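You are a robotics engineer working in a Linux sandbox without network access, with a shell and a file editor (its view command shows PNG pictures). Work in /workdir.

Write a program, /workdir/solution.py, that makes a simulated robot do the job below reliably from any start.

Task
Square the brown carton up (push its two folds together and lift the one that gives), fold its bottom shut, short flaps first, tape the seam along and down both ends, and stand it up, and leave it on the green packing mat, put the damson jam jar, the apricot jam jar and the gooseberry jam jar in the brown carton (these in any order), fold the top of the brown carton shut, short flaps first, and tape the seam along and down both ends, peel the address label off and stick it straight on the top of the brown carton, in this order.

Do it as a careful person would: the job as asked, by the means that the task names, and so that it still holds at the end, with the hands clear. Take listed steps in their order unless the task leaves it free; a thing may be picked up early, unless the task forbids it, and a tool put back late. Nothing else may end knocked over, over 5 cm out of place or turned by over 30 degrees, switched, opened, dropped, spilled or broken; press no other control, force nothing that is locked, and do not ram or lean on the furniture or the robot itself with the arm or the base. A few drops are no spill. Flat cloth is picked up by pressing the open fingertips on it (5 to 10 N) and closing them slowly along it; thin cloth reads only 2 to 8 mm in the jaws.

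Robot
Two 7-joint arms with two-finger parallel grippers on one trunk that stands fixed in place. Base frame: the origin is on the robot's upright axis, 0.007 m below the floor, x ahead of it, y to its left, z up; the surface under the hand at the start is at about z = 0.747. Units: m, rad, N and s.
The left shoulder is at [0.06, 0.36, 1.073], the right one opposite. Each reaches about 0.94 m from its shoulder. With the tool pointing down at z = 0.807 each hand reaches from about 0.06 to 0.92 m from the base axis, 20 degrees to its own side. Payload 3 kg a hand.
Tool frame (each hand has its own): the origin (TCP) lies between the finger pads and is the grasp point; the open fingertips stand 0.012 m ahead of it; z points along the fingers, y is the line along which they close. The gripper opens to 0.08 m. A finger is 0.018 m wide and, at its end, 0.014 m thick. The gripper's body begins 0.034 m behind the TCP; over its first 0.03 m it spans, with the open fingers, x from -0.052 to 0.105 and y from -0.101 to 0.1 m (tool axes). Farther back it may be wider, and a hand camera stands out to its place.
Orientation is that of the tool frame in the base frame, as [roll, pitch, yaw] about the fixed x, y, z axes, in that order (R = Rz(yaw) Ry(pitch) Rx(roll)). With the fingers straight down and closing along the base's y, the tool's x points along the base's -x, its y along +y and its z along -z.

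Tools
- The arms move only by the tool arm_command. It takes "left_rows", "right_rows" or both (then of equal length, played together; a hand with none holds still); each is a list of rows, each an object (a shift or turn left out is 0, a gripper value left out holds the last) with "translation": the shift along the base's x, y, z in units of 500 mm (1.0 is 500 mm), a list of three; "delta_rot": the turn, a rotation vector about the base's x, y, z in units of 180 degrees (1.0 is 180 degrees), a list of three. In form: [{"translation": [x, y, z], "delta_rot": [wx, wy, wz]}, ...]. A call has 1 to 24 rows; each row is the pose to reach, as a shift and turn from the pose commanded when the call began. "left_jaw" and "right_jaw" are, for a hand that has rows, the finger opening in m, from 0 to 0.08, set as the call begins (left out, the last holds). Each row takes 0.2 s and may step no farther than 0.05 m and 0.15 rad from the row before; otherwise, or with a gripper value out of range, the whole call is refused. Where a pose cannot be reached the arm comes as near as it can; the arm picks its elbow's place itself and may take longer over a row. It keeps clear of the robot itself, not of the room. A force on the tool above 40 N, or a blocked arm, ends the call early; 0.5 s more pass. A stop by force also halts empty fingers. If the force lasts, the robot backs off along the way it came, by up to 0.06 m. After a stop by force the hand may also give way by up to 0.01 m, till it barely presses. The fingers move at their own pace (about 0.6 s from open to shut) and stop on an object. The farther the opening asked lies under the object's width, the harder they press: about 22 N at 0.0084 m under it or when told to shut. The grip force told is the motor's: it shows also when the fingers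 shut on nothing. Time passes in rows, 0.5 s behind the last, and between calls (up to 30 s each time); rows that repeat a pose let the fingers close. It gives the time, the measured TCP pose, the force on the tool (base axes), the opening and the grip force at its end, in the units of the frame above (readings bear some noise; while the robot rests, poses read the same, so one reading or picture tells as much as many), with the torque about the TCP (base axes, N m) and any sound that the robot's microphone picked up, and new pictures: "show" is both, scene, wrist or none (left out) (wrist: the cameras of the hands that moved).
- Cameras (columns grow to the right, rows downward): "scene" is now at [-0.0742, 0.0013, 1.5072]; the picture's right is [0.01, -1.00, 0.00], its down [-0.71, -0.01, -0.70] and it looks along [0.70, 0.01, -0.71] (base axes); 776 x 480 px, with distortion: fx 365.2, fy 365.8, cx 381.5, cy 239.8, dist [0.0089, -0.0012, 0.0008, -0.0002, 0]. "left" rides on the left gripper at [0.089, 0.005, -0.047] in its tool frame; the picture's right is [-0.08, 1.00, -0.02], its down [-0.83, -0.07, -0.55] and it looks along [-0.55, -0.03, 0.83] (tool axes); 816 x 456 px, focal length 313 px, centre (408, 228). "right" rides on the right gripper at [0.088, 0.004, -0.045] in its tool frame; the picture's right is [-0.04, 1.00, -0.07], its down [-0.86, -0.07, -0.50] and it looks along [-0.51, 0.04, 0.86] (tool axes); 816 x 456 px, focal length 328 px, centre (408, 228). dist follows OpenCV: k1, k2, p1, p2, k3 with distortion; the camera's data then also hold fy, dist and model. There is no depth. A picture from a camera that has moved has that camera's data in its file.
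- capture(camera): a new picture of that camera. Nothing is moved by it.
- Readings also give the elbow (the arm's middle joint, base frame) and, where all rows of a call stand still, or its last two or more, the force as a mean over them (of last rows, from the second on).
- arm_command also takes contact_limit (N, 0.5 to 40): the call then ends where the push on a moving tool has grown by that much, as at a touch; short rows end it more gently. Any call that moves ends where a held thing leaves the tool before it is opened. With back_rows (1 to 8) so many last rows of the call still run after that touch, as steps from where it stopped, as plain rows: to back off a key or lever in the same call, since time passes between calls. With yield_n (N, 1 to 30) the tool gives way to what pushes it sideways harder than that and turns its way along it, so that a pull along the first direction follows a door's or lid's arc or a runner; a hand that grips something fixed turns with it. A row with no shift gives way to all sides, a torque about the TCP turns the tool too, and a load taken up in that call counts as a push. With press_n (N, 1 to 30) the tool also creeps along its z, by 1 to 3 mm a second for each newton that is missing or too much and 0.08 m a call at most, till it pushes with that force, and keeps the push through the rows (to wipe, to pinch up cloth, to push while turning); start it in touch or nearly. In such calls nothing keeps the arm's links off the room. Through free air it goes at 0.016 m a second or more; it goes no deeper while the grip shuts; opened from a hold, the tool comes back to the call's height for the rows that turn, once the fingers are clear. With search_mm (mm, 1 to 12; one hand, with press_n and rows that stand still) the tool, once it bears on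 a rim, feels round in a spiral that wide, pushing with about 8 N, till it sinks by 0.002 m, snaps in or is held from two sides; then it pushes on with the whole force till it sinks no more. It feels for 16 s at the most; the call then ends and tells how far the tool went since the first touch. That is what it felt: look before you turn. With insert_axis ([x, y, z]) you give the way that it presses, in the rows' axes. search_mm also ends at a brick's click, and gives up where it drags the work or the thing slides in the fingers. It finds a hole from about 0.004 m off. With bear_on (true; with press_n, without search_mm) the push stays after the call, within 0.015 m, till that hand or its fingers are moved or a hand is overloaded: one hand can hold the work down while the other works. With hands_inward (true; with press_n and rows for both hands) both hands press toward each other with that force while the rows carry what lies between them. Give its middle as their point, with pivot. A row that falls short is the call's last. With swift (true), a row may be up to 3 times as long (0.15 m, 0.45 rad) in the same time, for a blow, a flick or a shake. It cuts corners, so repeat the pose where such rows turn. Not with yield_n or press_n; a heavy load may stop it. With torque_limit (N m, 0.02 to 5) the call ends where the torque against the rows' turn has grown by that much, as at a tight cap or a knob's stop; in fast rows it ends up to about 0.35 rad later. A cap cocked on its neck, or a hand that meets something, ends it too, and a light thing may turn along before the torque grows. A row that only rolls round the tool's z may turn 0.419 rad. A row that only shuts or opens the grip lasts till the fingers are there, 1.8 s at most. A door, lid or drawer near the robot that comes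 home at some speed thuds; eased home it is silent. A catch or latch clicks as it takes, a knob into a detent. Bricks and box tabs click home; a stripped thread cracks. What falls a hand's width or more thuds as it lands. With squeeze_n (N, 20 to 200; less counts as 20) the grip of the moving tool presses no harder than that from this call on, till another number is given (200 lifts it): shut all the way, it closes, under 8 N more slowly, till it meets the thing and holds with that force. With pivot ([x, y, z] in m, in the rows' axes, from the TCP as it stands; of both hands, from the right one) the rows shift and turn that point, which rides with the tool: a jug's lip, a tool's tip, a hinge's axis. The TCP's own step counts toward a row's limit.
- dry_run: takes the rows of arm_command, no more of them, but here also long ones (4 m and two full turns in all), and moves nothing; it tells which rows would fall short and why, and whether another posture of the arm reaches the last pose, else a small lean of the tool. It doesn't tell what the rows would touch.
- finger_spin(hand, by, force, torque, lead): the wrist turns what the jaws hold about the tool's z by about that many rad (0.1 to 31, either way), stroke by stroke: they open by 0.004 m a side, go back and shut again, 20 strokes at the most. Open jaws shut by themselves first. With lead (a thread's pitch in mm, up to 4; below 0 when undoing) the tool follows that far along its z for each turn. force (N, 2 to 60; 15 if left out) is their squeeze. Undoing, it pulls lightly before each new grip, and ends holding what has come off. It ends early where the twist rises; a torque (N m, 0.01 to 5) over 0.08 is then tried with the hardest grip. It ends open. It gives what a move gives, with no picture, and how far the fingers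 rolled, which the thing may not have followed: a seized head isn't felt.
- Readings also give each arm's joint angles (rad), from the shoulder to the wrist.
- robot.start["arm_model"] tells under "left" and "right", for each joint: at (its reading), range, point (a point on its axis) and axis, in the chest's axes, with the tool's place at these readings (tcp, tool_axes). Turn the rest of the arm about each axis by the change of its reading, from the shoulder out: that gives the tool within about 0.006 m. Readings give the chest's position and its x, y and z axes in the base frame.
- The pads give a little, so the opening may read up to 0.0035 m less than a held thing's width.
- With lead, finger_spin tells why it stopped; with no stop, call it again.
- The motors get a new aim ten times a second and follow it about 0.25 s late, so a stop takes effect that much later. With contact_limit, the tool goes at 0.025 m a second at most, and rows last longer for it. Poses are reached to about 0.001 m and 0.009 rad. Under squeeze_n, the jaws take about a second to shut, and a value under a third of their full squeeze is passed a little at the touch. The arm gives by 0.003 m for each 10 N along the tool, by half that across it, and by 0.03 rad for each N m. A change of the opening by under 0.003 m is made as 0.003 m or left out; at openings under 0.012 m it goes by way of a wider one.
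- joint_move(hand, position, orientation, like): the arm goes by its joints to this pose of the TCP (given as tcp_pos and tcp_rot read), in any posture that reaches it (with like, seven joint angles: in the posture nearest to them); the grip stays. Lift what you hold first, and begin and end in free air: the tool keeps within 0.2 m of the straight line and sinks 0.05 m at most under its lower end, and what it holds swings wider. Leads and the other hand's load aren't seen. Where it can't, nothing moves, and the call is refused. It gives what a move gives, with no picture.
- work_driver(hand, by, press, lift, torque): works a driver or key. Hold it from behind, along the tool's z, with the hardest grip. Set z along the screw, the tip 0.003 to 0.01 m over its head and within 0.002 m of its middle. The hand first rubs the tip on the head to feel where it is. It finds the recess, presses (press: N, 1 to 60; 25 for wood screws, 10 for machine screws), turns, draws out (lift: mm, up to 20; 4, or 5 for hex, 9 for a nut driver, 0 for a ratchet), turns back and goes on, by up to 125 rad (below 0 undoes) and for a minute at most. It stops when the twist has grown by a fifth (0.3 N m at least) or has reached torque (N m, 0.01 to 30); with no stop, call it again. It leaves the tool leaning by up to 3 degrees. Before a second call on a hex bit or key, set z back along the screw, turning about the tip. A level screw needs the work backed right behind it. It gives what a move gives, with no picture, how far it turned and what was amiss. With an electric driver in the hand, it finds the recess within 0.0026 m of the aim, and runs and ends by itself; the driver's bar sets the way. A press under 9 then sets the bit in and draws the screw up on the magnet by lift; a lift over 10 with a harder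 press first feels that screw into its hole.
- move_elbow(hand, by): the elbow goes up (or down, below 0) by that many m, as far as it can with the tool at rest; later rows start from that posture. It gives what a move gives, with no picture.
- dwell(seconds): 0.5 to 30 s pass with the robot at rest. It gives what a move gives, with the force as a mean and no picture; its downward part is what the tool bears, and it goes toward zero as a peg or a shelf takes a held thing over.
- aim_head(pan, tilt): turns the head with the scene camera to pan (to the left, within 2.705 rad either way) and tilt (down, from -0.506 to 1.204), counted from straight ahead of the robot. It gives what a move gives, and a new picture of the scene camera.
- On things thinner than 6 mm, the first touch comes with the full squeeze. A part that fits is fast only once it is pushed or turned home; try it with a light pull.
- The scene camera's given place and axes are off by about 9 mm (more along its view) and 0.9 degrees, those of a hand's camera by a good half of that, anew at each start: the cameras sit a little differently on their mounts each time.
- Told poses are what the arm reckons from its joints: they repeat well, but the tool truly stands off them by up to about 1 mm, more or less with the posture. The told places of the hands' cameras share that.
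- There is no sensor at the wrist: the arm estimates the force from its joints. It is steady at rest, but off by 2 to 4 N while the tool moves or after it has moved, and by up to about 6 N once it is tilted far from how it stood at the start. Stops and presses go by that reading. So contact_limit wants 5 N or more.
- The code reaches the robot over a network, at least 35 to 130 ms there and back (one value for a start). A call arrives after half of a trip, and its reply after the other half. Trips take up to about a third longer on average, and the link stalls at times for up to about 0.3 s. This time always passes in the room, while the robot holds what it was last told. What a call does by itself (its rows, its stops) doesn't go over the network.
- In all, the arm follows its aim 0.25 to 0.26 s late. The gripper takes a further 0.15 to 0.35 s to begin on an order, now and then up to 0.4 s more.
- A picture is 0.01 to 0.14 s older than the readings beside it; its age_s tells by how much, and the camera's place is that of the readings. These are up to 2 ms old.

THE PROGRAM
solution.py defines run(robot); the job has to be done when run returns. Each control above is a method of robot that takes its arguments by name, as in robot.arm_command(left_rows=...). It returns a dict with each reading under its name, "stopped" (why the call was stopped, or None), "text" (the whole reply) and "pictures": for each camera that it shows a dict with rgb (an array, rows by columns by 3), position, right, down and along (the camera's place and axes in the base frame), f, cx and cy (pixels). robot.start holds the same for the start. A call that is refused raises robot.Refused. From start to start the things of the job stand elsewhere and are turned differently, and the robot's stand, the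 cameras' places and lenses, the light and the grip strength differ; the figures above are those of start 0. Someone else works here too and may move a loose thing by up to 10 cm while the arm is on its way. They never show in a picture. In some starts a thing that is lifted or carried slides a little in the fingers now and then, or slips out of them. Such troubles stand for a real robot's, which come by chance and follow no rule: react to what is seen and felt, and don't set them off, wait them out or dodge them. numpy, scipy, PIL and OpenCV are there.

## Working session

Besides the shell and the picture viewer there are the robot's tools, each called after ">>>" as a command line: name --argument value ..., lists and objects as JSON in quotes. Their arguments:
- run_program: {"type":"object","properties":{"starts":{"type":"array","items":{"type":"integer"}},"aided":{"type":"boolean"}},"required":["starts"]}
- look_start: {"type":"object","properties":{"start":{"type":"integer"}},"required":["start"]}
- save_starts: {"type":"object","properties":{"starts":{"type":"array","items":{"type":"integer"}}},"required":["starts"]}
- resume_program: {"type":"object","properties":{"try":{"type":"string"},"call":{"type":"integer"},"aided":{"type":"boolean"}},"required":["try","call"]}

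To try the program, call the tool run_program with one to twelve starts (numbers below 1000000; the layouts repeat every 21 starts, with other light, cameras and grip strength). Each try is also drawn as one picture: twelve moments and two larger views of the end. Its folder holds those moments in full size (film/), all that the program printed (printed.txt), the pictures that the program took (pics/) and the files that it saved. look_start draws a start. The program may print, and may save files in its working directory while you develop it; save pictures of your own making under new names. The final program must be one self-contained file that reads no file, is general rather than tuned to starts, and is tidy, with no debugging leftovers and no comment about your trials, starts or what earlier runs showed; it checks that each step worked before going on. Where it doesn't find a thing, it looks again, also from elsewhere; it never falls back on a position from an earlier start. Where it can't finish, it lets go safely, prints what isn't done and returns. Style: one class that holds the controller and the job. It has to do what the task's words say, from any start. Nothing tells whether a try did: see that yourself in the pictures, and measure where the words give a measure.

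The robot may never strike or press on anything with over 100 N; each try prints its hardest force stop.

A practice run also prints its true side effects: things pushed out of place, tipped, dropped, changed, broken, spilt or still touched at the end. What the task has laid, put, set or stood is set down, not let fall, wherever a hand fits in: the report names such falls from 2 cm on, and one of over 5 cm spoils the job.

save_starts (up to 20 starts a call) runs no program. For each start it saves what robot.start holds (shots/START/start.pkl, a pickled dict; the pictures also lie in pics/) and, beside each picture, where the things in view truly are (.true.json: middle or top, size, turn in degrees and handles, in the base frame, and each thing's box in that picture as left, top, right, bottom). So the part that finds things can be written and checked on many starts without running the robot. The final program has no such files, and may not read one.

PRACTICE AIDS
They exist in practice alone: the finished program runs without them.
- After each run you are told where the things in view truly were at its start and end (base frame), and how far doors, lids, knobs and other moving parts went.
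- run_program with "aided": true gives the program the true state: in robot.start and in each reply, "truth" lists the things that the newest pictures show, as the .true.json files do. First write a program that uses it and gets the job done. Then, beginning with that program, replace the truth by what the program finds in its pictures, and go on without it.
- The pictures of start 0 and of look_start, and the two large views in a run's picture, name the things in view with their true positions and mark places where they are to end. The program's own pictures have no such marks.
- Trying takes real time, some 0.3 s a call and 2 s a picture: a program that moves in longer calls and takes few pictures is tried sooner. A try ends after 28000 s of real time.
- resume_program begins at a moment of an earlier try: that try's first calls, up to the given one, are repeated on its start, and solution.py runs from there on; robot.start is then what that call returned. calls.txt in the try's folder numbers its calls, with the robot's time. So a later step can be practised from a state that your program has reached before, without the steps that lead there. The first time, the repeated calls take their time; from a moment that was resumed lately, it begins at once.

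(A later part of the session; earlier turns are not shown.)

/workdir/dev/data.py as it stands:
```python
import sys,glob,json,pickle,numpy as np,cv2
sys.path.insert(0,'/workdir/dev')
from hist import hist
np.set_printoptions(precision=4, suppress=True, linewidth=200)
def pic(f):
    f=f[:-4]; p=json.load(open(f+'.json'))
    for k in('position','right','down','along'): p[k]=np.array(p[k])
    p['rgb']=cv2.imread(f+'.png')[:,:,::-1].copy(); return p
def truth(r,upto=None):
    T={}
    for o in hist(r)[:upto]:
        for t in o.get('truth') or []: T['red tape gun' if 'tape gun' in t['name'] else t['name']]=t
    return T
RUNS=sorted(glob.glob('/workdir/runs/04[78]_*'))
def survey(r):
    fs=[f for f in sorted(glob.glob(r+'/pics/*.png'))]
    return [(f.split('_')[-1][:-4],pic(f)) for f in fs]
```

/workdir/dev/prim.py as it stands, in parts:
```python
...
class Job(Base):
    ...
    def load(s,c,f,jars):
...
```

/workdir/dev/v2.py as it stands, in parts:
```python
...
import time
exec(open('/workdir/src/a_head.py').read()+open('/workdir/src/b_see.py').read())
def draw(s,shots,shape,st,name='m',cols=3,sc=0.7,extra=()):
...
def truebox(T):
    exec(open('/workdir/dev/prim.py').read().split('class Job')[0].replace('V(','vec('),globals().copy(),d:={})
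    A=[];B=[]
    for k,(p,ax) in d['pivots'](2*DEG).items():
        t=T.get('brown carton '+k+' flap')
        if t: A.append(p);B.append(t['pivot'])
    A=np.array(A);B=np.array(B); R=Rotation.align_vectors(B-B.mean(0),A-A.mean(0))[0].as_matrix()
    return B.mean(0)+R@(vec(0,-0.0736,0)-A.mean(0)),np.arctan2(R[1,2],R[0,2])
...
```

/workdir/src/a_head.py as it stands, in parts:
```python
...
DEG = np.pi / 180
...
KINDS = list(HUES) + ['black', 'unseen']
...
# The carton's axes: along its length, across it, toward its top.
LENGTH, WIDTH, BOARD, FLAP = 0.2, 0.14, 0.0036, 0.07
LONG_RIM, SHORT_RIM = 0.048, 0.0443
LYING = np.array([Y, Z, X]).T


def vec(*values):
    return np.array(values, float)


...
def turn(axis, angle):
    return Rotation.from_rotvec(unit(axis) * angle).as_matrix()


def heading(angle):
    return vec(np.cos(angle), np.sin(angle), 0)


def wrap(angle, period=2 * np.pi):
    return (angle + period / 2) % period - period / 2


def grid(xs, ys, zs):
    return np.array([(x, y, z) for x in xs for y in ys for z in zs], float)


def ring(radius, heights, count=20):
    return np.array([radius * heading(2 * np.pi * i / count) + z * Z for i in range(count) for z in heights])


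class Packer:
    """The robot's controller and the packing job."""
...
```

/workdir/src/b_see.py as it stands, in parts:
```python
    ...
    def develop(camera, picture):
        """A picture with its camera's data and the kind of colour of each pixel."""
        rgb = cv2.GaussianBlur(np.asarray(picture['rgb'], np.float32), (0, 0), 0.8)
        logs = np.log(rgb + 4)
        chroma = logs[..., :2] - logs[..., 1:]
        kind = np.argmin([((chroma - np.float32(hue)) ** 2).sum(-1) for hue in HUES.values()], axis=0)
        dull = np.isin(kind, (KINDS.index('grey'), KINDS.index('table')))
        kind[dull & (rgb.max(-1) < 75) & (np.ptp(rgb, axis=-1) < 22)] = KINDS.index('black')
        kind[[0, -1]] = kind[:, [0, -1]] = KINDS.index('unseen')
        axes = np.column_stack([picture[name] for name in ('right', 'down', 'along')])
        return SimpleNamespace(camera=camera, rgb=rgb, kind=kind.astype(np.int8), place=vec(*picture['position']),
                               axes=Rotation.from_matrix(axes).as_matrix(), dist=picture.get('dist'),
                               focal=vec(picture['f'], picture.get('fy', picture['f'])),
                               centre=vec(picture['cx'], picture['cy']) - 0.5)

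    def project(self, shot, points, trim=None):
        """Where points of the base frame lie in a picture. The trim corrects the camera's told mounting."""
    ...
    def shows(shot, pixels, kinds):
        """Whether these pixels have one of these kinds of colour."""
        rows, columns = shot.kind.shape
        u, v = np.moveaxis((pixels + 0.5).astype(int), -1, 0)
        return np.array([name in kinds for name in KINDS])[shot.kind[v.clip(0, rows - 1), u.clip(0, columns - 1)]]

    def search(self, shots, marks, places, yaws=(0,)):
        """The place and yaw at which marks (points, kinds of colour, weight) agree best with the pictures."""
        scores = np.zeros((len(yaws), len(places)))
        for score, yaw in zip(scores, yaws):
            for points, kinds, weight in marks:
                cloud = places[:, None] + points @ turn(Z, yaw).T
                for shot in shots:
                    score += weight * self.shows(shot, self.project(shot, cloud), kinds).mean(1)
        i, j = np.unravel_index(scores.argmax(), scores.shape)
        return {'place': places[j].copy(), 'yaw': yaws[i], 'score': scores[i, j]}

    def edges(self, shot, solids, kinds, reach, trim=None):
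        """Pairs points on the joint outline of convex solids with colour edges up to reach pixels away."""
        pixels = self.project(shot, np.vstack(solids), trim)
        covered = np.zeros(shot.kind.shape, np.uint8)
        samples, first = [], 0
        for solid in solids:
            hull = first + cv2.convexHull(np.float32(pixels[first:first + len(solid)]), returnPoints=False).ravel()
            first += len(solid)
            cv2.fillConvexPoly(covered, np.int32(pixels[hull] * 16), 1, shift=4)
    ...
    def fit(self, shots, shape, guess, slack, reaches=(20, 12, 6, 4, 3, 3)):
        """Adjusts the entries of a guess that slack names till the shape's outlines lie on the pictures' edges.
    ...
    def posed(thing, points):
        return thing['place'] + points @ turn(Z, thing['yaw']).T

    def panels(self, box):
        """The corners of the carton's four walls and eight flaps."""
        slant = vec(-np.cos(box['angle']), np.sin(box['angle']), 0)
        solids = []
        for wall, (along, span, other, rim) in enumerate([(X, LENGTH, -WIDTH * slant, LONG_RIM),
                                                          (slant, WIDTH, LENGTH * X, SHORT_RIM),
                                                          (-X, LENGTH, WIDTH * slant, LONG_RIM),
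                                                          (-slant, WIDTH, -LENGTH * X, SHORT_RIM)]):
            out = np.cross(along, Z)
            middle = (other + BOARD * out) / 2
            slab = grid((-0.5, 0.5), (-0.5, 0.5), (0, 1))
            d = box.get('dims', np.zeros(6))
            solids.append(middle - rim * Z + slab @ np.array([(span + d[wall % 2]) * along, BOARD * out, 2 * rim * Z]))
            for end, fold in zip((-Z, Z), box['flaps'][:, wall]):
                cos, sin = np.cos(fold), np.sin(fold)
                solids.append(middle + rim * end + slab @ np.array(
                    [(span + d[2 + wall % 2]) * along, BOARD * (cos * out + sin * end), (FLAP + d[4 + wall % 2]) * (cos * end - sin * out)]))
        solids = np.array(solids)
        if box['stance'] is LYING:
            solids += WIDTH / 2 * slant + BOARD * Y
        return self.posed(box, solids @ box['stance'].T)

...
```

View /workdir/pics/m.png

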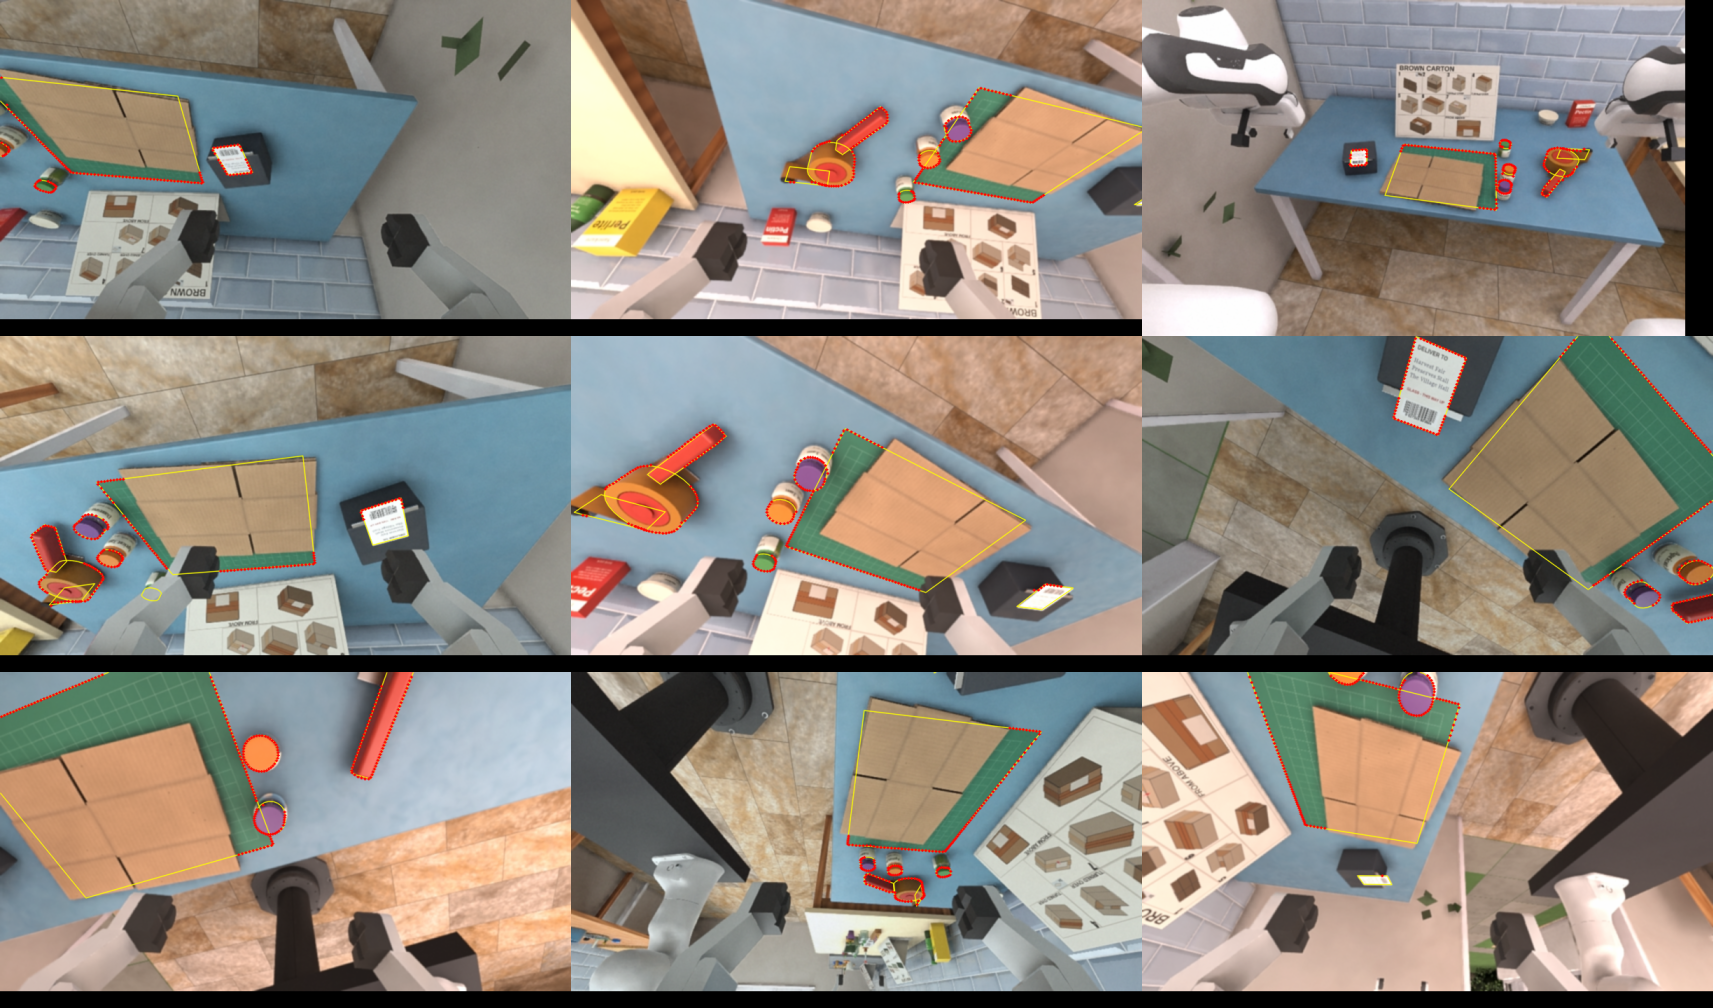

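```bash
cd /workdir/src && python3 - <<'E'
t=open('b_see.py').read()
t=t.replace("""            d = box.get('dims', np.zeros(6))
            solids.append(middle - rim * Z + slab @ np.array([(span + d[wall % 2]) * along, BOARD * out, 2 * rim * Z]))
""","""            solids.append(middle - rim * Z + slab @ np.array([(span + 0.0024) * along, BOARD * out, 2 * rim * Z]))
""").replace("""                    [(span + d[2 + wall % 2]) * along, BOARD * (cos * out + sin * end), (FLAP + d[4 + wall % 2]) * (cos * end - sin * out)]))
""","""                    [(span - 0.005) * along, BOARD * (cos * out + sin * end), FLAP * (cos * end - sin * out)]))
""")
t+='''
    def gun_shape(self, gun):
        web = np.array([(x, y, z) for x, y in ((0.047, 0.028), (0.115, -0.054)) for z in (0.005, 0.053)])
        solids = ring(0.0537, (0.0055, 0.054), 28), grid((-0.188, -0.06), (-0.037, -0.017), (0.0146, 0.0437)), web
        return [([self.posed(gun, solid) for solid in solids], ('orange', 'red', 'card'))]

    def sheet_shape(self, size, kind):
        return lambda sheet: [([self.posed(sheet, grid((-0.5, 0.5), (-0.5, 0.5), [0]) * size)], (kind,))]

    def table_top(self, step, height=0.0, near=None, span=0.13):
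        """Places over the table: all that are within reach, or those around a given one."""
        if near is None:
            return grid(np.arange(0.45, 1.0, step), np.arange(-0.85, 0.65, step), [self.table + height])
        offsets = np.arange(-span, span + step / 2, step)
        return grid(near[0] + offsets, near[1] + offsets, [self.table + height])

    def locate(self, shots, marks, height, step, yaws=(0,), near=None):
        """A coarse search for marks, and a finer one around its result."""
        found = self.search(shots, marks, self.table_top(step, height, near), yaws)
        yaws = found['yaw'] + np.ptp(yaws) / len(yaws) * np.linspace(-0.8, 0.8, min(len(yaws), 5))
        found = self.search(shots, marks, self.table_top(step / 3, height, found['place'], step), yaws)
        return found

    def calibrate(self, doubt):
        """Corrects the cameras' mountings till all survey pictures agree on the flat carton's outline."""
        shots, box = self.survey
        mounting = vec(0.003, 0.003, 0.009, 0.006, 0.006, 0.006)
        guess = {**box, **self.trim, 'place': vec(*box['place'][:2], self.table)}
        slack = dict(place=vec(0.02, 0.02, doubt), yaw=0.1, scene=2 * mounting, left=mounting, right=mounting)
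        box = self.fit(shots, self.carton_shape, guess, slack, (24, 16, 10, 6, 4, 3, 3))
        trim = {camera: box.pop(camera) for camera in self.trim}
        if box['match'] < 0.45:
            return None
        self.survey, self.trim, self.table = (shots, box), trim, box['place'][2]
        return box

    def find_flat_carton(self, shots):
        marks = [(patch(0.21, 0.31), ['card'], 1), (border(0.27, 0.375), ['card'], -1)]
        found = self.locate(shots[:5], marks, 0.005, 0.03, np.arange(-90, 90, 12) * DEG)
        for yaw in (found['yaw'], wrap(found['yaw'] + np.pi)):
            self.survey = shots, dict(place=found['place'] + WIDTH / 2 * heading(yaw + np.pi / 2), yaw=yaw,
                                      angle=2 * DEG, flaps=np.zeros((2, 4)), stance=LYING)
            box = self.calibrate(0.01)
            if box is None:
                return None
            # The slot between the upper layer's flaps tells the carton's bottom from its top.
            if self.shade(shots, box, -0.04) > self.shade(shots, box, -0.1):
                return box
        return None

    def shade(self, shots, box, offset):
        """How much darker than the card beside it a line across the flat carton's flaps is."""
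        points = self.posed(box, grid((-0.1, -0.085, -0.07, 0.07, 0.085, 0.1), offset + vec(-0.01, 0, 0.01), [0.01]))
        total = 0
        for shot in shots:
            pixels = np.float32(self.project(shot, points)).reshape(-1, 3, 2)
            red = cv2.remap(shot.rgb[..., 0], pixels[..., 0], pixels[..., 1], cv2.INTER_LINEAR)
            total += (red @ vec(1, -2, 1))[self.shows(shot, pixels[:, ::2], ['card']).all(1)].sum()
        return total

    def find_mat(self, shots):
        marks = [(border(0.27, 0.35), ['mat'], 1), (border(0.27, 0.35), ['table'], -1),
                 (border(0.33, 0.41), ['mat'], -1)]
        found = self.locate(shots[:5], marks, 0, 0.03, np.arange(-90, 90, 12) * DEG)
        mat = self.fit(shots, self.sheet_shape(MAT, 'mat'), found, dict(place=vec(0.01, 0.01, 0), yaw=0.1), (12, 6, 3))
        return mat if mat['match'] > 0.15 else None

    def find_gun(self, shots):
        handle = grid(np.linspace(-0.175, -0.075, 5), [-0.027], [0.04])
        marks = [(ring(0.02, [0.054], 5), ['red'], 1), (ring(0.045, [0.054], 8), ['orange', 'card'], 1),
                 (handle, ['red'], 1), (np.vstack([handle[:2] + 0.05 * Y, handle[:2] - 0.05 * Y]), ['red'], -1)]
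        hub = self.locate(shots, marks[:2], 0, 0.012)
        found = self.search(shots, marks, self.table_top(0.004, 0, hub['place'], 0.004), np.arange(-180, 180, 3) * DEG)
        gun = self.fit(shots, self.gun_shape, found, dict(place=vec(0.01, 0.01, 0), yaw=0.1), (10, 6, 4, 3, 3))
        return gun if gun['match'] > 0.3 else None

    def find_jar(self, shots, kind, near=None, floor=0.0):
        """The middle of the top of the lid of this colour."""
        def lid(jar):
            return [([jar['place'] + ring(0.0215, (0, -0.013))], (kind,))]

        marks = [(np.vstack([ring(0.013, [0], 6), 0 * Z]), [kind], 1), (ring(0.036, [0], 8), [kind, 'red'], -1)]
        found = self.locate(shots, marks, floor + JAR - 0.004, 0.01, near=near)
        found['place'] += 0.004 * Z
        jar = self.fit(shots, lid, found, dict(place=vec(0.01, 0.01, 0.003)), (8, 5, 3, 3))
        return jar if jar['match'] > 0.25 and found['score'] > 0.5 else None

    def find_label(self, shots):
        rim = grid((-0.01, 0.03, 0.06, 0.09), (-0.045, 0.045), [0])
        marks = [(patch(0.07, 0.042, 3), ['grey'], 1), (np.vstack([rim, 0.06 * X, 0.09 * X]), ['black'], 1),
                 (np.vstack([rim, -0.065 * X]), ['grey'], -1)]
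        found = self.locate(shots, marks, FEEDER, 0.021, np.arange(-90, 91, 15) * DEG)
        slack = dict(place=vec(0.01, 0.01, 0.001), yaw=0.1)
        label = self.fit(shots, self.sheet_shape(LABEL, 'grey'), found, slack, (10, 6, 4, 3, 3))
        return label if label['match'] > 0.3 else None
'''
open('b_see.py','w').write(t)
t=open('a_head.py').read()
t=t.replace("0.0036, 0.07\n","0.0036, 0.0717\n").replace("LYING = np.array([Y, Z, X]).T\n","LYING = np.array([Y, Z, X]).T\nMAT, LABEL = (0.3, 0.38, 0), (0.088, 0.059, 0)\nJAR, FEEDER = 0.063, 0.075\n")
t=t.replace("def ring(","""def patch(length, width, count=5):
    return grid(*[np.linspace(-0.5, 0.5, count) * size for size in (length, width)], [0])


def border(length, width):
    points = patch(1, 1, 7)
    return points[abs(points).max(1) > 0.49] * (length, width, 0)


def ring(""")
t+="        self.table = 0.74\n"
open('a_head.py','w').write(t)
E
cd ../dev && cat > v6.py <<'E'
from v2 import *
import pickle,os
np.set_printoptions(precision=1)
OUT={}
for r in RUNS:
    s=Packer(None); T=truth(r); shots=[s.develop(*a) for a in survey(r)[3:]]; tt=[time.time()]
    O,yaw=truebox(T); b=s.find_flat_carton(shots); tt.append(time.time())
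    m=s.find_mat(shots); tt.append(time.time()); g=s.find_gun(shots); tt.append(time.time()); l=s.find_label(shots); tt.append(time.time())
    J=[s.find_jar(shots,k) for k in('purple','orange','lime')]; tt.append(time.time())
    def e(f,p,y=None): return 'NONE' if f is None else '%.1f/%s/%.2f'%(np.linalg.norm(f['place']-p)*1000,'' if y is None else '%.1f'%(wrap(f['yaw']-y)/DEG),f['match'])
    o=[e(b,O,yaw),e(m,T['green packing mat']['top'],(T['green packing mat']['yaw']+90)*DEG)]
    t=T.get('red tape gun'); o.append(e(g,vec(*t['centre'])+turn(Z,t['yaw']*DEG)@vec(.0366,.0098,-.029),t['yaw']*DEG) if t else 'g%.2f'%g['match'])
    t=T['address label']; o.append(e(l,t['centre'],(t['yaw']+90)*DEG))
    for j,n in zip(J,('damson','apricot','gooseberry')): t=T[n+' jam jar']; o.append(e(j,vec(*t['centre'][:2],t['foot_top_z'][1]))+(' s%.1f'%j['score'] if j else ''))
    print(r[-2:],*['%-16s'%x for x in o],np.diff(tt))
    P=grid(np.arange(0.4,1.15,0.005),np.arange(-1,0.7,0.005),[s.table])
    seen=sum(~s.shows(sh,s.project(sh,P),['unseen']) for sh in shots); free=sum(s.shows(sh,s.project(sh,P),['table','mat']) for sh in shots)
    OUT[int(r[-2:])%21]=dict(box=b,mat=m,gun=g,label=l,jars=J,table=s.table,trim=s.trim,free=(free/np.maximum(seen,1)).reshape(150,-1))
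pickle.dump(OUT,open('lay.pkl','wb'))
E
python3 v6.py
```

```text
42 0.5/0.0/0.89     0.9/0.2/0.59     NONE             1.0/-0.0/0.83    1.5//0.63 s7.1   2.6//0.49 s4.7   1.1//0.54 s5.4   [0.7 0.4 0.4 0.5 0.3]
43 1.4/-0.3/0.86    0.7/-0.5/0.46    2.3/-0.6/0.70    NONE             1.2//0.57 s7.5   0.9//0.74 s7.0   2.4//0.54 s4.4   [0.7 0.5 0.6 0.6 0.4]
44 1.0/0.1/0.79     0.8/-0.1/0.62    NONE             1.3/0.6/0.94     0.7//0.80 s5.0   0.3//0.44 s3.9   1.3//0.69 s3.1   [0.7 0.5 0.6 0.6 0.3]
45 0.7/-0.1/0.83    0.6/-0.1/0.66    1.2/0.0/0.68     0.3/-0.1/0.75    1.5//0.69 s7.2   1.6//0.58 s5.9   2.0//0.72 s6.3   [0.6 0.4 0.4 0.4 0.3]
46 1.2/0.0/0.86     55.7/-89.8/0.40  NONE             1.9/0.3/0.92     0.9//0.76 s6.2   0.5//0.58 s5.5   0.6//0.68 s5.8   [0.5 0.4 0.4 0.5 0.3]
47 0.9/0.1/0.90     1.3/0.5/0.63     1.1/-0.6/0.70    NONE             1.6//0.67 s6.6   1.3//0.54 s5.5   0.6//0.73 s8.6   [0.6 0.4 0.4 0.4 0.3]
48 1.5/-0.1/0.88    1.7/-0.2/0.55    NONE             1.3/-0.5/0.89    0.9//0.69 s6.9   0.5//0.63 s5.5   1.3//0.51 s4.4   [0.5 0.4 0.4 0.4 0.3]Traceback (most recent call last):
  File "/workdir/dev/v6.py", line 12, in <module>
    t=T.get('red tape gun'); o.append(e(g,vec(*t['centre'])+turn(Z,t['yaw']*DEG)@vec(.0366,.0098,-.029),t['yaw']*DEG) if t else 'g%.2f'%g['match'])
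                                                                                                                                        ~^^^^^^^^^
TypeError: 'NoneType' object is not subscriptable
```

```bash
cd /workdir/dev && cat > v7.py <<'E'
from v2 import *
PAL=np.uint8([(60,130,180),(100,140,0),(255,140,60),(230,230,230),(0,0,255),(0,170,255),(200,0,150),(0,255,0),(0,0,0),(255,0,255)])
def kinds(items,cols=4,sc=0.5):
    ims=[]
    for cam,p in items:
        sh=Packer.develop(cam,p)
        for im in(p['rgb'][:,:,::-1],PAL[sh.kind]):
            M=np.zeros((480,816,3),np.uint8); M[:im.shape[0],:im.shape[1]]=im; ims.append(cv2.resize(M,None,fx=sc,fy=sc,interpolation=cv2.INTER_AREA))
    while len(ims)%cols: ims.append(ims[0]*0)
    cv2.imwrite('/workdir/pics/m.png',np.vstack([np.hstack(ims[i:i+cols]) for i in range(0,len(ims),cols)]))
if __name__=='__main__':
    kinds([survey(RUNS[i])[j] for i,j in((1,3),(1,5),(5,6),(5,5),(0,7),(2,7),(7,7),(14,7),(8,6),(11,5))])
E
python3 v7.py
```

```text
(no output)
```

View /workdir/pics/m.png

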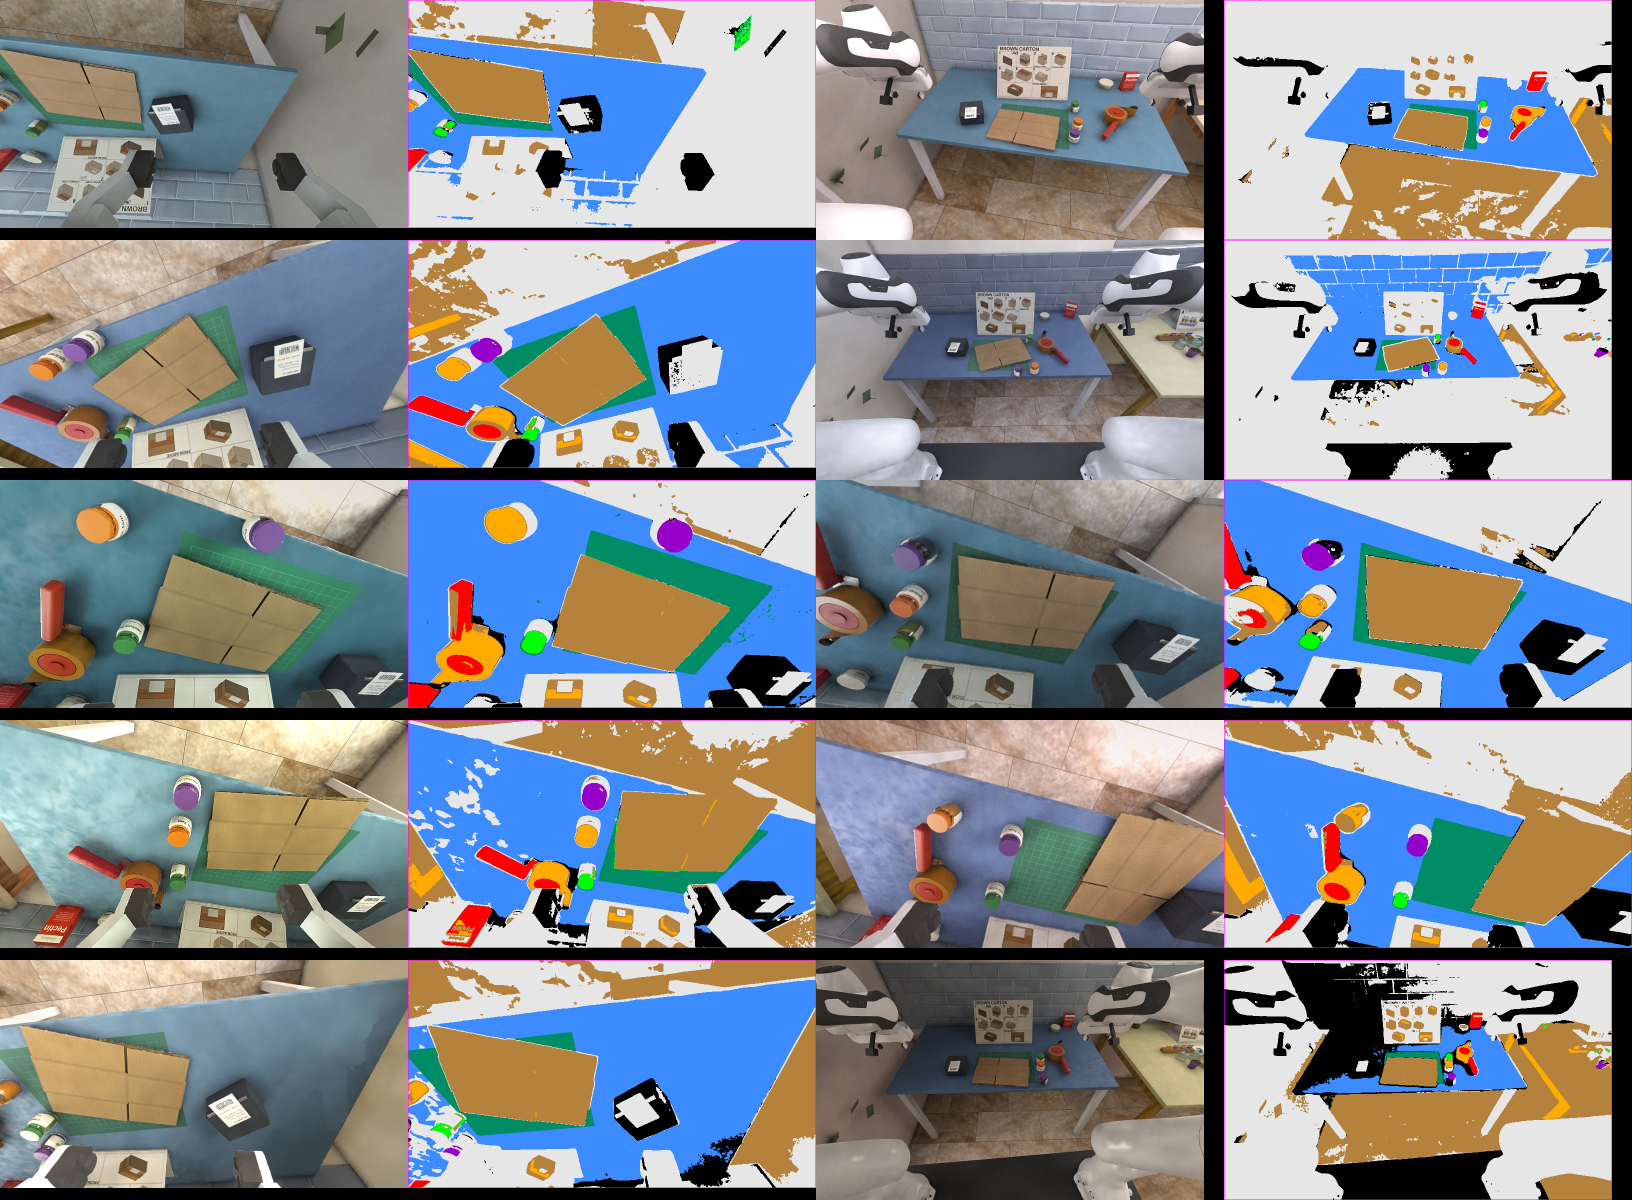

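```bash
cd /workdir/src && python3 - <<'E'
import re
t=open('b_see.py').read()
t=t.replace("""        dull = np.isin(kind, (KINDS.index('grey'), KINDS.index('table')))
        kind[dull & (rgb.max(-1) < 75) & (np.ptp(rgb, axis=-1) < 22)] = KINDS.index('black')
""","""        light = rgb.max(-1) / np.median(rgb.max(-1))
        for name, least in (('white', 0.8), ('table', 0.45)):
            kind[(kind == KINDS.index(name)) & (light < least)] = KINDS.index('black')
""")
a=t.index("    def search("); b=t.index("    def edges(")
t=t[:a]+'''    def share(self, shots, points, kinds):
        """The share of the points that the pictures show in these kinds of colour."""
        hits, seen = 0, 0.1
        for shot in shots:
            pixels = self.project(shot, points)
            hits = hits + self.shows(shot, pixels, kinds).mean(-1)
            seen = seen + self.shows(shot, pixels, but()).mean(-1)
        return hits / np.maximum(seen, len(shots) / 3)

    def search(self, shots, marks, places, yaws=(0,)):
        """The place and yaw at which all marks (points, kinds of colour) agree best with the pictures."""
        scores = np.array([np.prod([self.share(shots, places[:, None] + points @ turn(Z, yaw).T, kinds)
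                                    for points, kinds in marks], axis=0) for yaw in yaws])
        i, j = np.unravel_index(scores.argmax(), scores.shape)
        return {'place': places[j].copy(), 'yaw': yaws[i], 'score': scores[i, j]}

'''+t[b:]
t=t.replace("[(patch(0.21, 0.31), ['card'], 1), (border(0.27, 0.375), ['card'], -1)]","[(patch(0.21, 0.31), ['card']), (border(0.27, 0.375), but('card'))]")
t=t.replace("""[(border(0.27, 0.35), ['mat'], 1), (border(0.27, 0.35), ['table'], -1),
                 (border(0.33, 0.41), ['mat'], -1)]
        found = self.locate(shots[:5], marks, 0, 0.03, np.arange(-90, 90, 12) * DEG)""","""[(border(0.27, 0.35), ['mat']), (border(0.27, 0.35), ['mat', 'card']),
                 (border(0.33, 0.41), but('mat'))]
        found = self.locate(shots[:5], marks, 0, 0.024, np.arange(-40, 41, 8) * DEG)""")
t=t.replace("""[(ring(0.02, [0.054], 5), ['red'], 1), (ring(0.045, [0.054], 8), ['orange', 'card'], 1),
                 (handle, ['red'], 1), (np.vstack([handle[:2] + 0.05 * Y, handle[:2] - 0.05 * Y]), ['red'], -1)]
        hub = self.locate(shots, marks[:2], 0, 0.012)
        found = self.search(shots, marks, self.table_top(0.004, 0, hub['place'], 0.004), np.arange(-180, 180, 3) * DEG)
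""","""[(ring(0.02, [0.054], 4), ['red']), (ring(0.045, [0.05], 6), ['orange']), (handle, ['red']),
                 (grid((-0.17, -0.12), (-0.08, 0.03), [0.02]), but('red'))]
        found = self.locate(shots[:5], marks, 0, 0.021, np.arange(-180, 180, 10) * DEG)
""")
t=t.replace("[kind], 1), (ring(0.036, [0], 8), [kind, 'red'], -1)]","[kind]), (ring(0.04, [0], 8), but(kind, 'red'))]").replace("found['score'] > 0.5","found['score'] > 0.2")
t=t.replace("""[(patch(0.07, 0.042, 3), ['grey'], 1), (np.vstack([rim, 0.06 * X, 0.09 * X]), ['black'], 1),
                 (np.vstack([rim, -0.065 * X]), ['grey'], -1)]""","""[(patch(0.07, 0.044, 3), ['white']), (np.vstack([rim, 0.06 * X, 0.09 * X]), ['black']),
                 (border(0.2, 0.2) + 0.04 * X, but('black'))]""").replace("'grey'","'white'")
open('b_see.py','w').write(t)
t=open('a_head.py').read().replace("'grey'","'white'")
t=t.replace("def vec(","""def but(*kinds):
    return [kind for kind in KINDS if kind not in (*kinds, 'unseen')]


def vec(""")
open('a_head.py','w').write(t)
E
cd ../dev; sed -i "s/'g%.2f'%g\['match'\]/'g%.2f'%(g or {'match':-1})['match']/; s/'%.1f\/%s\/%.2f'%(/'%.1f\/%s\/%.2f\/%.2f'%(/; s/,f\['match'\])$/,f['match'],f.get('score',0))/; s/+(' s%.1f'%j\['score'\] if j else '')//; s/%-16s/%-19s/" v6.py; python3 v6.py
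```

```text
42 0.5/0.0/0.89/0.00   0.9/0.2/0.59/0.51   0.8/0.3/0.68/0.49   1.0/-0.0/0.88/0.65  1.5//0.63/0.88      2.6//0.51/0.77      1.1//0.54/0.79      [0.9 0.7 1.  1.1 0.5]
43 1.4/-0.3/0.86/0.00  0.7/-0.5/0.46/0.45  2.3/-0.6/0.70/0.79  1.9/-0.5/0.86/0.73  1.3//0.57/0.94      0.9//0.75/0.96      2.4//0.54/0.77      [0.9 0.7 1.  1.3 0.5]
44 1.0/0.1/0.79/0.00   0.8/-0.1/0.62/0.52  0.8/0.5/0.69/0.43   1.3/0.4/0.97/0.35   0.7//0.81/0.96      0.3//0.44/0.64      1.6//0.69/0.60      [0.9 0.7 1.1 1.1 0.5]
45 0.7/-0.1/0.83/0.00  0.6/-0.1/0.66/0.46  1.2/0.0/0.69/0.39   0.3/-0.0/0.95/0.71  1.5//0.69/0.96      1.6//0.58/0.75      2.0//0.72/0.82      [0.9 0.7 1.  1.1 0.5]
46 1.2/0.0/0.86/0.00   1.3/0.2/0.80/0.70   1.2/0.1/0.63/0.37   1.9/0.2/0.94/0.87   0.9//0.76/0.91      0.5//0.58/0.73      9.8//0.42/0.75      [0.9 0.7 1.  1.1 0.5]
47 0.9/0.1/0.90/0.00   1.3/0.5/0.63/0.49   1.1/-0.6/0.70/0.38  1.6/0.6/0.91/0.65   1.6//0.66/0.85      1.3//0.54/0.74      0.6//0.72/0.95      [0.8 0.7 1.  1.1 0.5]
48 1.5/-0.1/0.88/0.00  1.7/-0.2/0.55/0.39  1.5/0.1/0.68/0.42   1.5/-0.4/0.95/0.79  0.8//0.70/0.89      0.5//0.63/0.81      1.3//0.51/0.64      [0.8 0.7 1.  1.1 0.5]
49 0.8/0.2/0.79/0.00   0.6/-0.2/0.60/0.50  g0.51               1.3/0.9/0.89/0.65   0.5//0.74/0.97      0.4//0.64/0.80      1.2//0.49/0.67      [0.8 0.7 1.  1.1 0.5]
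50 2.6/-0.1/0.90/0.00  2.9/0.1/0.61/0.55   3.5/-0.1/0.72/0.58  2.4/-0.4/0.91/0.78  5.0//0.63/0.83      2.9//0.66/0.88      2.6//0.67/0.80      [0.9 0.7 1.  1.1 0.5]
51 1.2/-0.1/0.82/0.00  1.6/-0.5/0.64/0.57  1.4/-0.3/0.66/0.45  0.4/-0.4/0.98/0.79  0.4//0.60/0.88      1.0//0.60/0.81      1.0//0.71/0.78      [0.8 0.7 1.  1.1 0.5]
52 1.3/-0.0/0.83/0.00  0.9/-0.6/0.60/0.52  2.0/0.1/0.81/0.63   1.0/0.1/0.95/0.74   3.6//0.67/0.97      2.9//0.61/0.86      3.7//0.41/0.67      [0.9 0.7 1.  1.1 0.5]
53 1.4/-0.1/0.88/0.00  1.6/0.2/0.56/0.46   1.7/-0.6/0.72/0.50  1.6/0.3/0.94/0.82   0.8//0.61/0.87      0.1//0.60/0.79      0.8//0.60/0.84      [0.9 0.7 1.1 1.2 0.5]
54 2.8/-0.1/0.77/0.00  3.2/0.2/0.67/0.60   g0.64               2.3/0.4/0.89/0.40   1.3//0.48/0.95      2.7//0.53/0.78      1.8//0.47/0.69      [0.9 0.7 1.  1.2 0.5]
55 1.2/-0.0/0.79/0.00  1.5/-0.4/0.51/0.47  g0.72               1.7/-0.2/0.84/0.77  0.9//0.67/0.89      1.3//0.72/0.93      1.4//0.56/0.86      [0.9 0.7 1.  1.1 0.5]
56 0.9/-0.1/0.75/0.00  1.3/-0.3/0.57/0.58  1.4/-0.9/0.62/0.42  1.2/0.2/0.94/0.78   1.5//0.56/0.95      2.6//0.56/0.74      2.9//0.46/0.60      [0.9 0.7 1.1 1.2 0.5]
57 0.7/0.0/0.83/0.00   0.2/-0.3/0.47/0.42  0.7/-0.2/0.68/0.50  0.4/0.1/0.94/0.75   1.1//0.71/0.88      2.7//0.43/0.66      1.5//0.57/0.74      [0.9 0.7 1.  1.4 0.5]
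58 1.1/0.0/0.86/0.00   0.7/0.0/0.83/0.70   0.9/0.2/0.75/0.40   0.6/0.0/0.89/0.87   1.4//0.60/0.73      1.0//0.59/0.65      1.5//0.45/0.68      [0.9 0.7 1.  1.1 0.5]
59 4.1/0.1/0.87/0.00   4.4/0.1/0.73/0.67   g0.68               3.9/0.6/0.72/0.80   1.9//0.56/0.97      4.0//0.50/0.77      4.3//0.50/0.80      [0.9 0.7 1.  1.1 0.5]
60 1.5/0.1/0.85/0.00   1.3/0.5/0.74/0.55   1.7/0.5/0.77/0.72   0.8/0.5/0.82/0.77   2.1//0.75/0.96      2.1//0.69/0.86      3.4//0.39/0.79      [0.9 0.7 1.  1.1 0.5]
61 1.9/-0.0/0.93/0.00  2.5/0.3/0.87/0.70   2.5/-0.2/0.66/0.37  1.3/0.6/0.93/0.57   1.3//0.53/0.80      1.8//0.52/0.65      2.9//0.45/0.60      [0.8 0.7 1.  1.1 0.5]
62 2.3/0.1/0.85/0.00   2.6/0.4/0.65/0.51   3.0/-0.4/0.66/0.49  2.5/0.6/0.96/0.70   3.2//0.62/0.73      2.7//0.61/0.63      2.8//0.52/0.64      [1.  0.7 1.  1.1 0.5]
```

```bash
cd /workdir
cd dev && cat > plot.py <<'E'
from v2 import *
import pickle
L=pickle.load(open('/workdir/dev/lay.pkl','rb'))
K=330
def px(p): p=np.asarray(p); return np.int32(np.stack([(0.6-p[...,1])*K,(1.1-p[...,0])*K],-1))
def poly(im,P,c,t=1): cv2.polylines(im,[cv2.convexHull(px(P))],True,c,t,cv2.LINE_AA)
def base(k):
    l=L[k]; f=l['free'][:140,:320][::-1,::-1]; im=cv2.cvtColor(cv2.resize(np.uint8(60+f*160),(int(1.6*K),int(0.7*K))),cv2.COLOR_GRAY2BGR); s=Packer.__new__(Packer)
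    poly(im,s.posed(l['mat'],patch(.3,.38)),(0,150,0)); poly(im,s.posed(l['box'],patch(.236,.34)-0.07*Y),(0,100,180))
    poly(im,s.posed(l['label'],patch(.118,.12)+0.04*X),(0,0,0),2); poly(im,s.posed(l['label'],patch(.087,.058)),(255,255,255))
    for so in s.gun_shape(l['gun'])[0][0]: poly(im,so,(0,0,255),2)
    for j in l['jars']: poly(im,j['place']+ring(.025,[0]),(200,0,200),2)
    cv2.line(im,tuple(px([0.4,0])),tuple(px([1.1,0])),(255,0,0)); cv2.line(im,tuple(px([0.65,-1])),tuple(px([0.65,1])),(255,150,150)); cv2.putText(im,str(k),(3,16),0,0.6,(0,255,255),2)
    return im
def save(ims,cols=3):
    while len(ims)%cols: ims.append(ims[0]*0)
    cv2.imwrite('/workdir/pics/m.png',np.vstack([np.hstack(ims[i:i+cols]) for i in range(0,len(ims),cols)]))
if __name__=='__main__': save([base(k) for k in range(21)])
E
python3 plot.py
```

```text
(no output)
```

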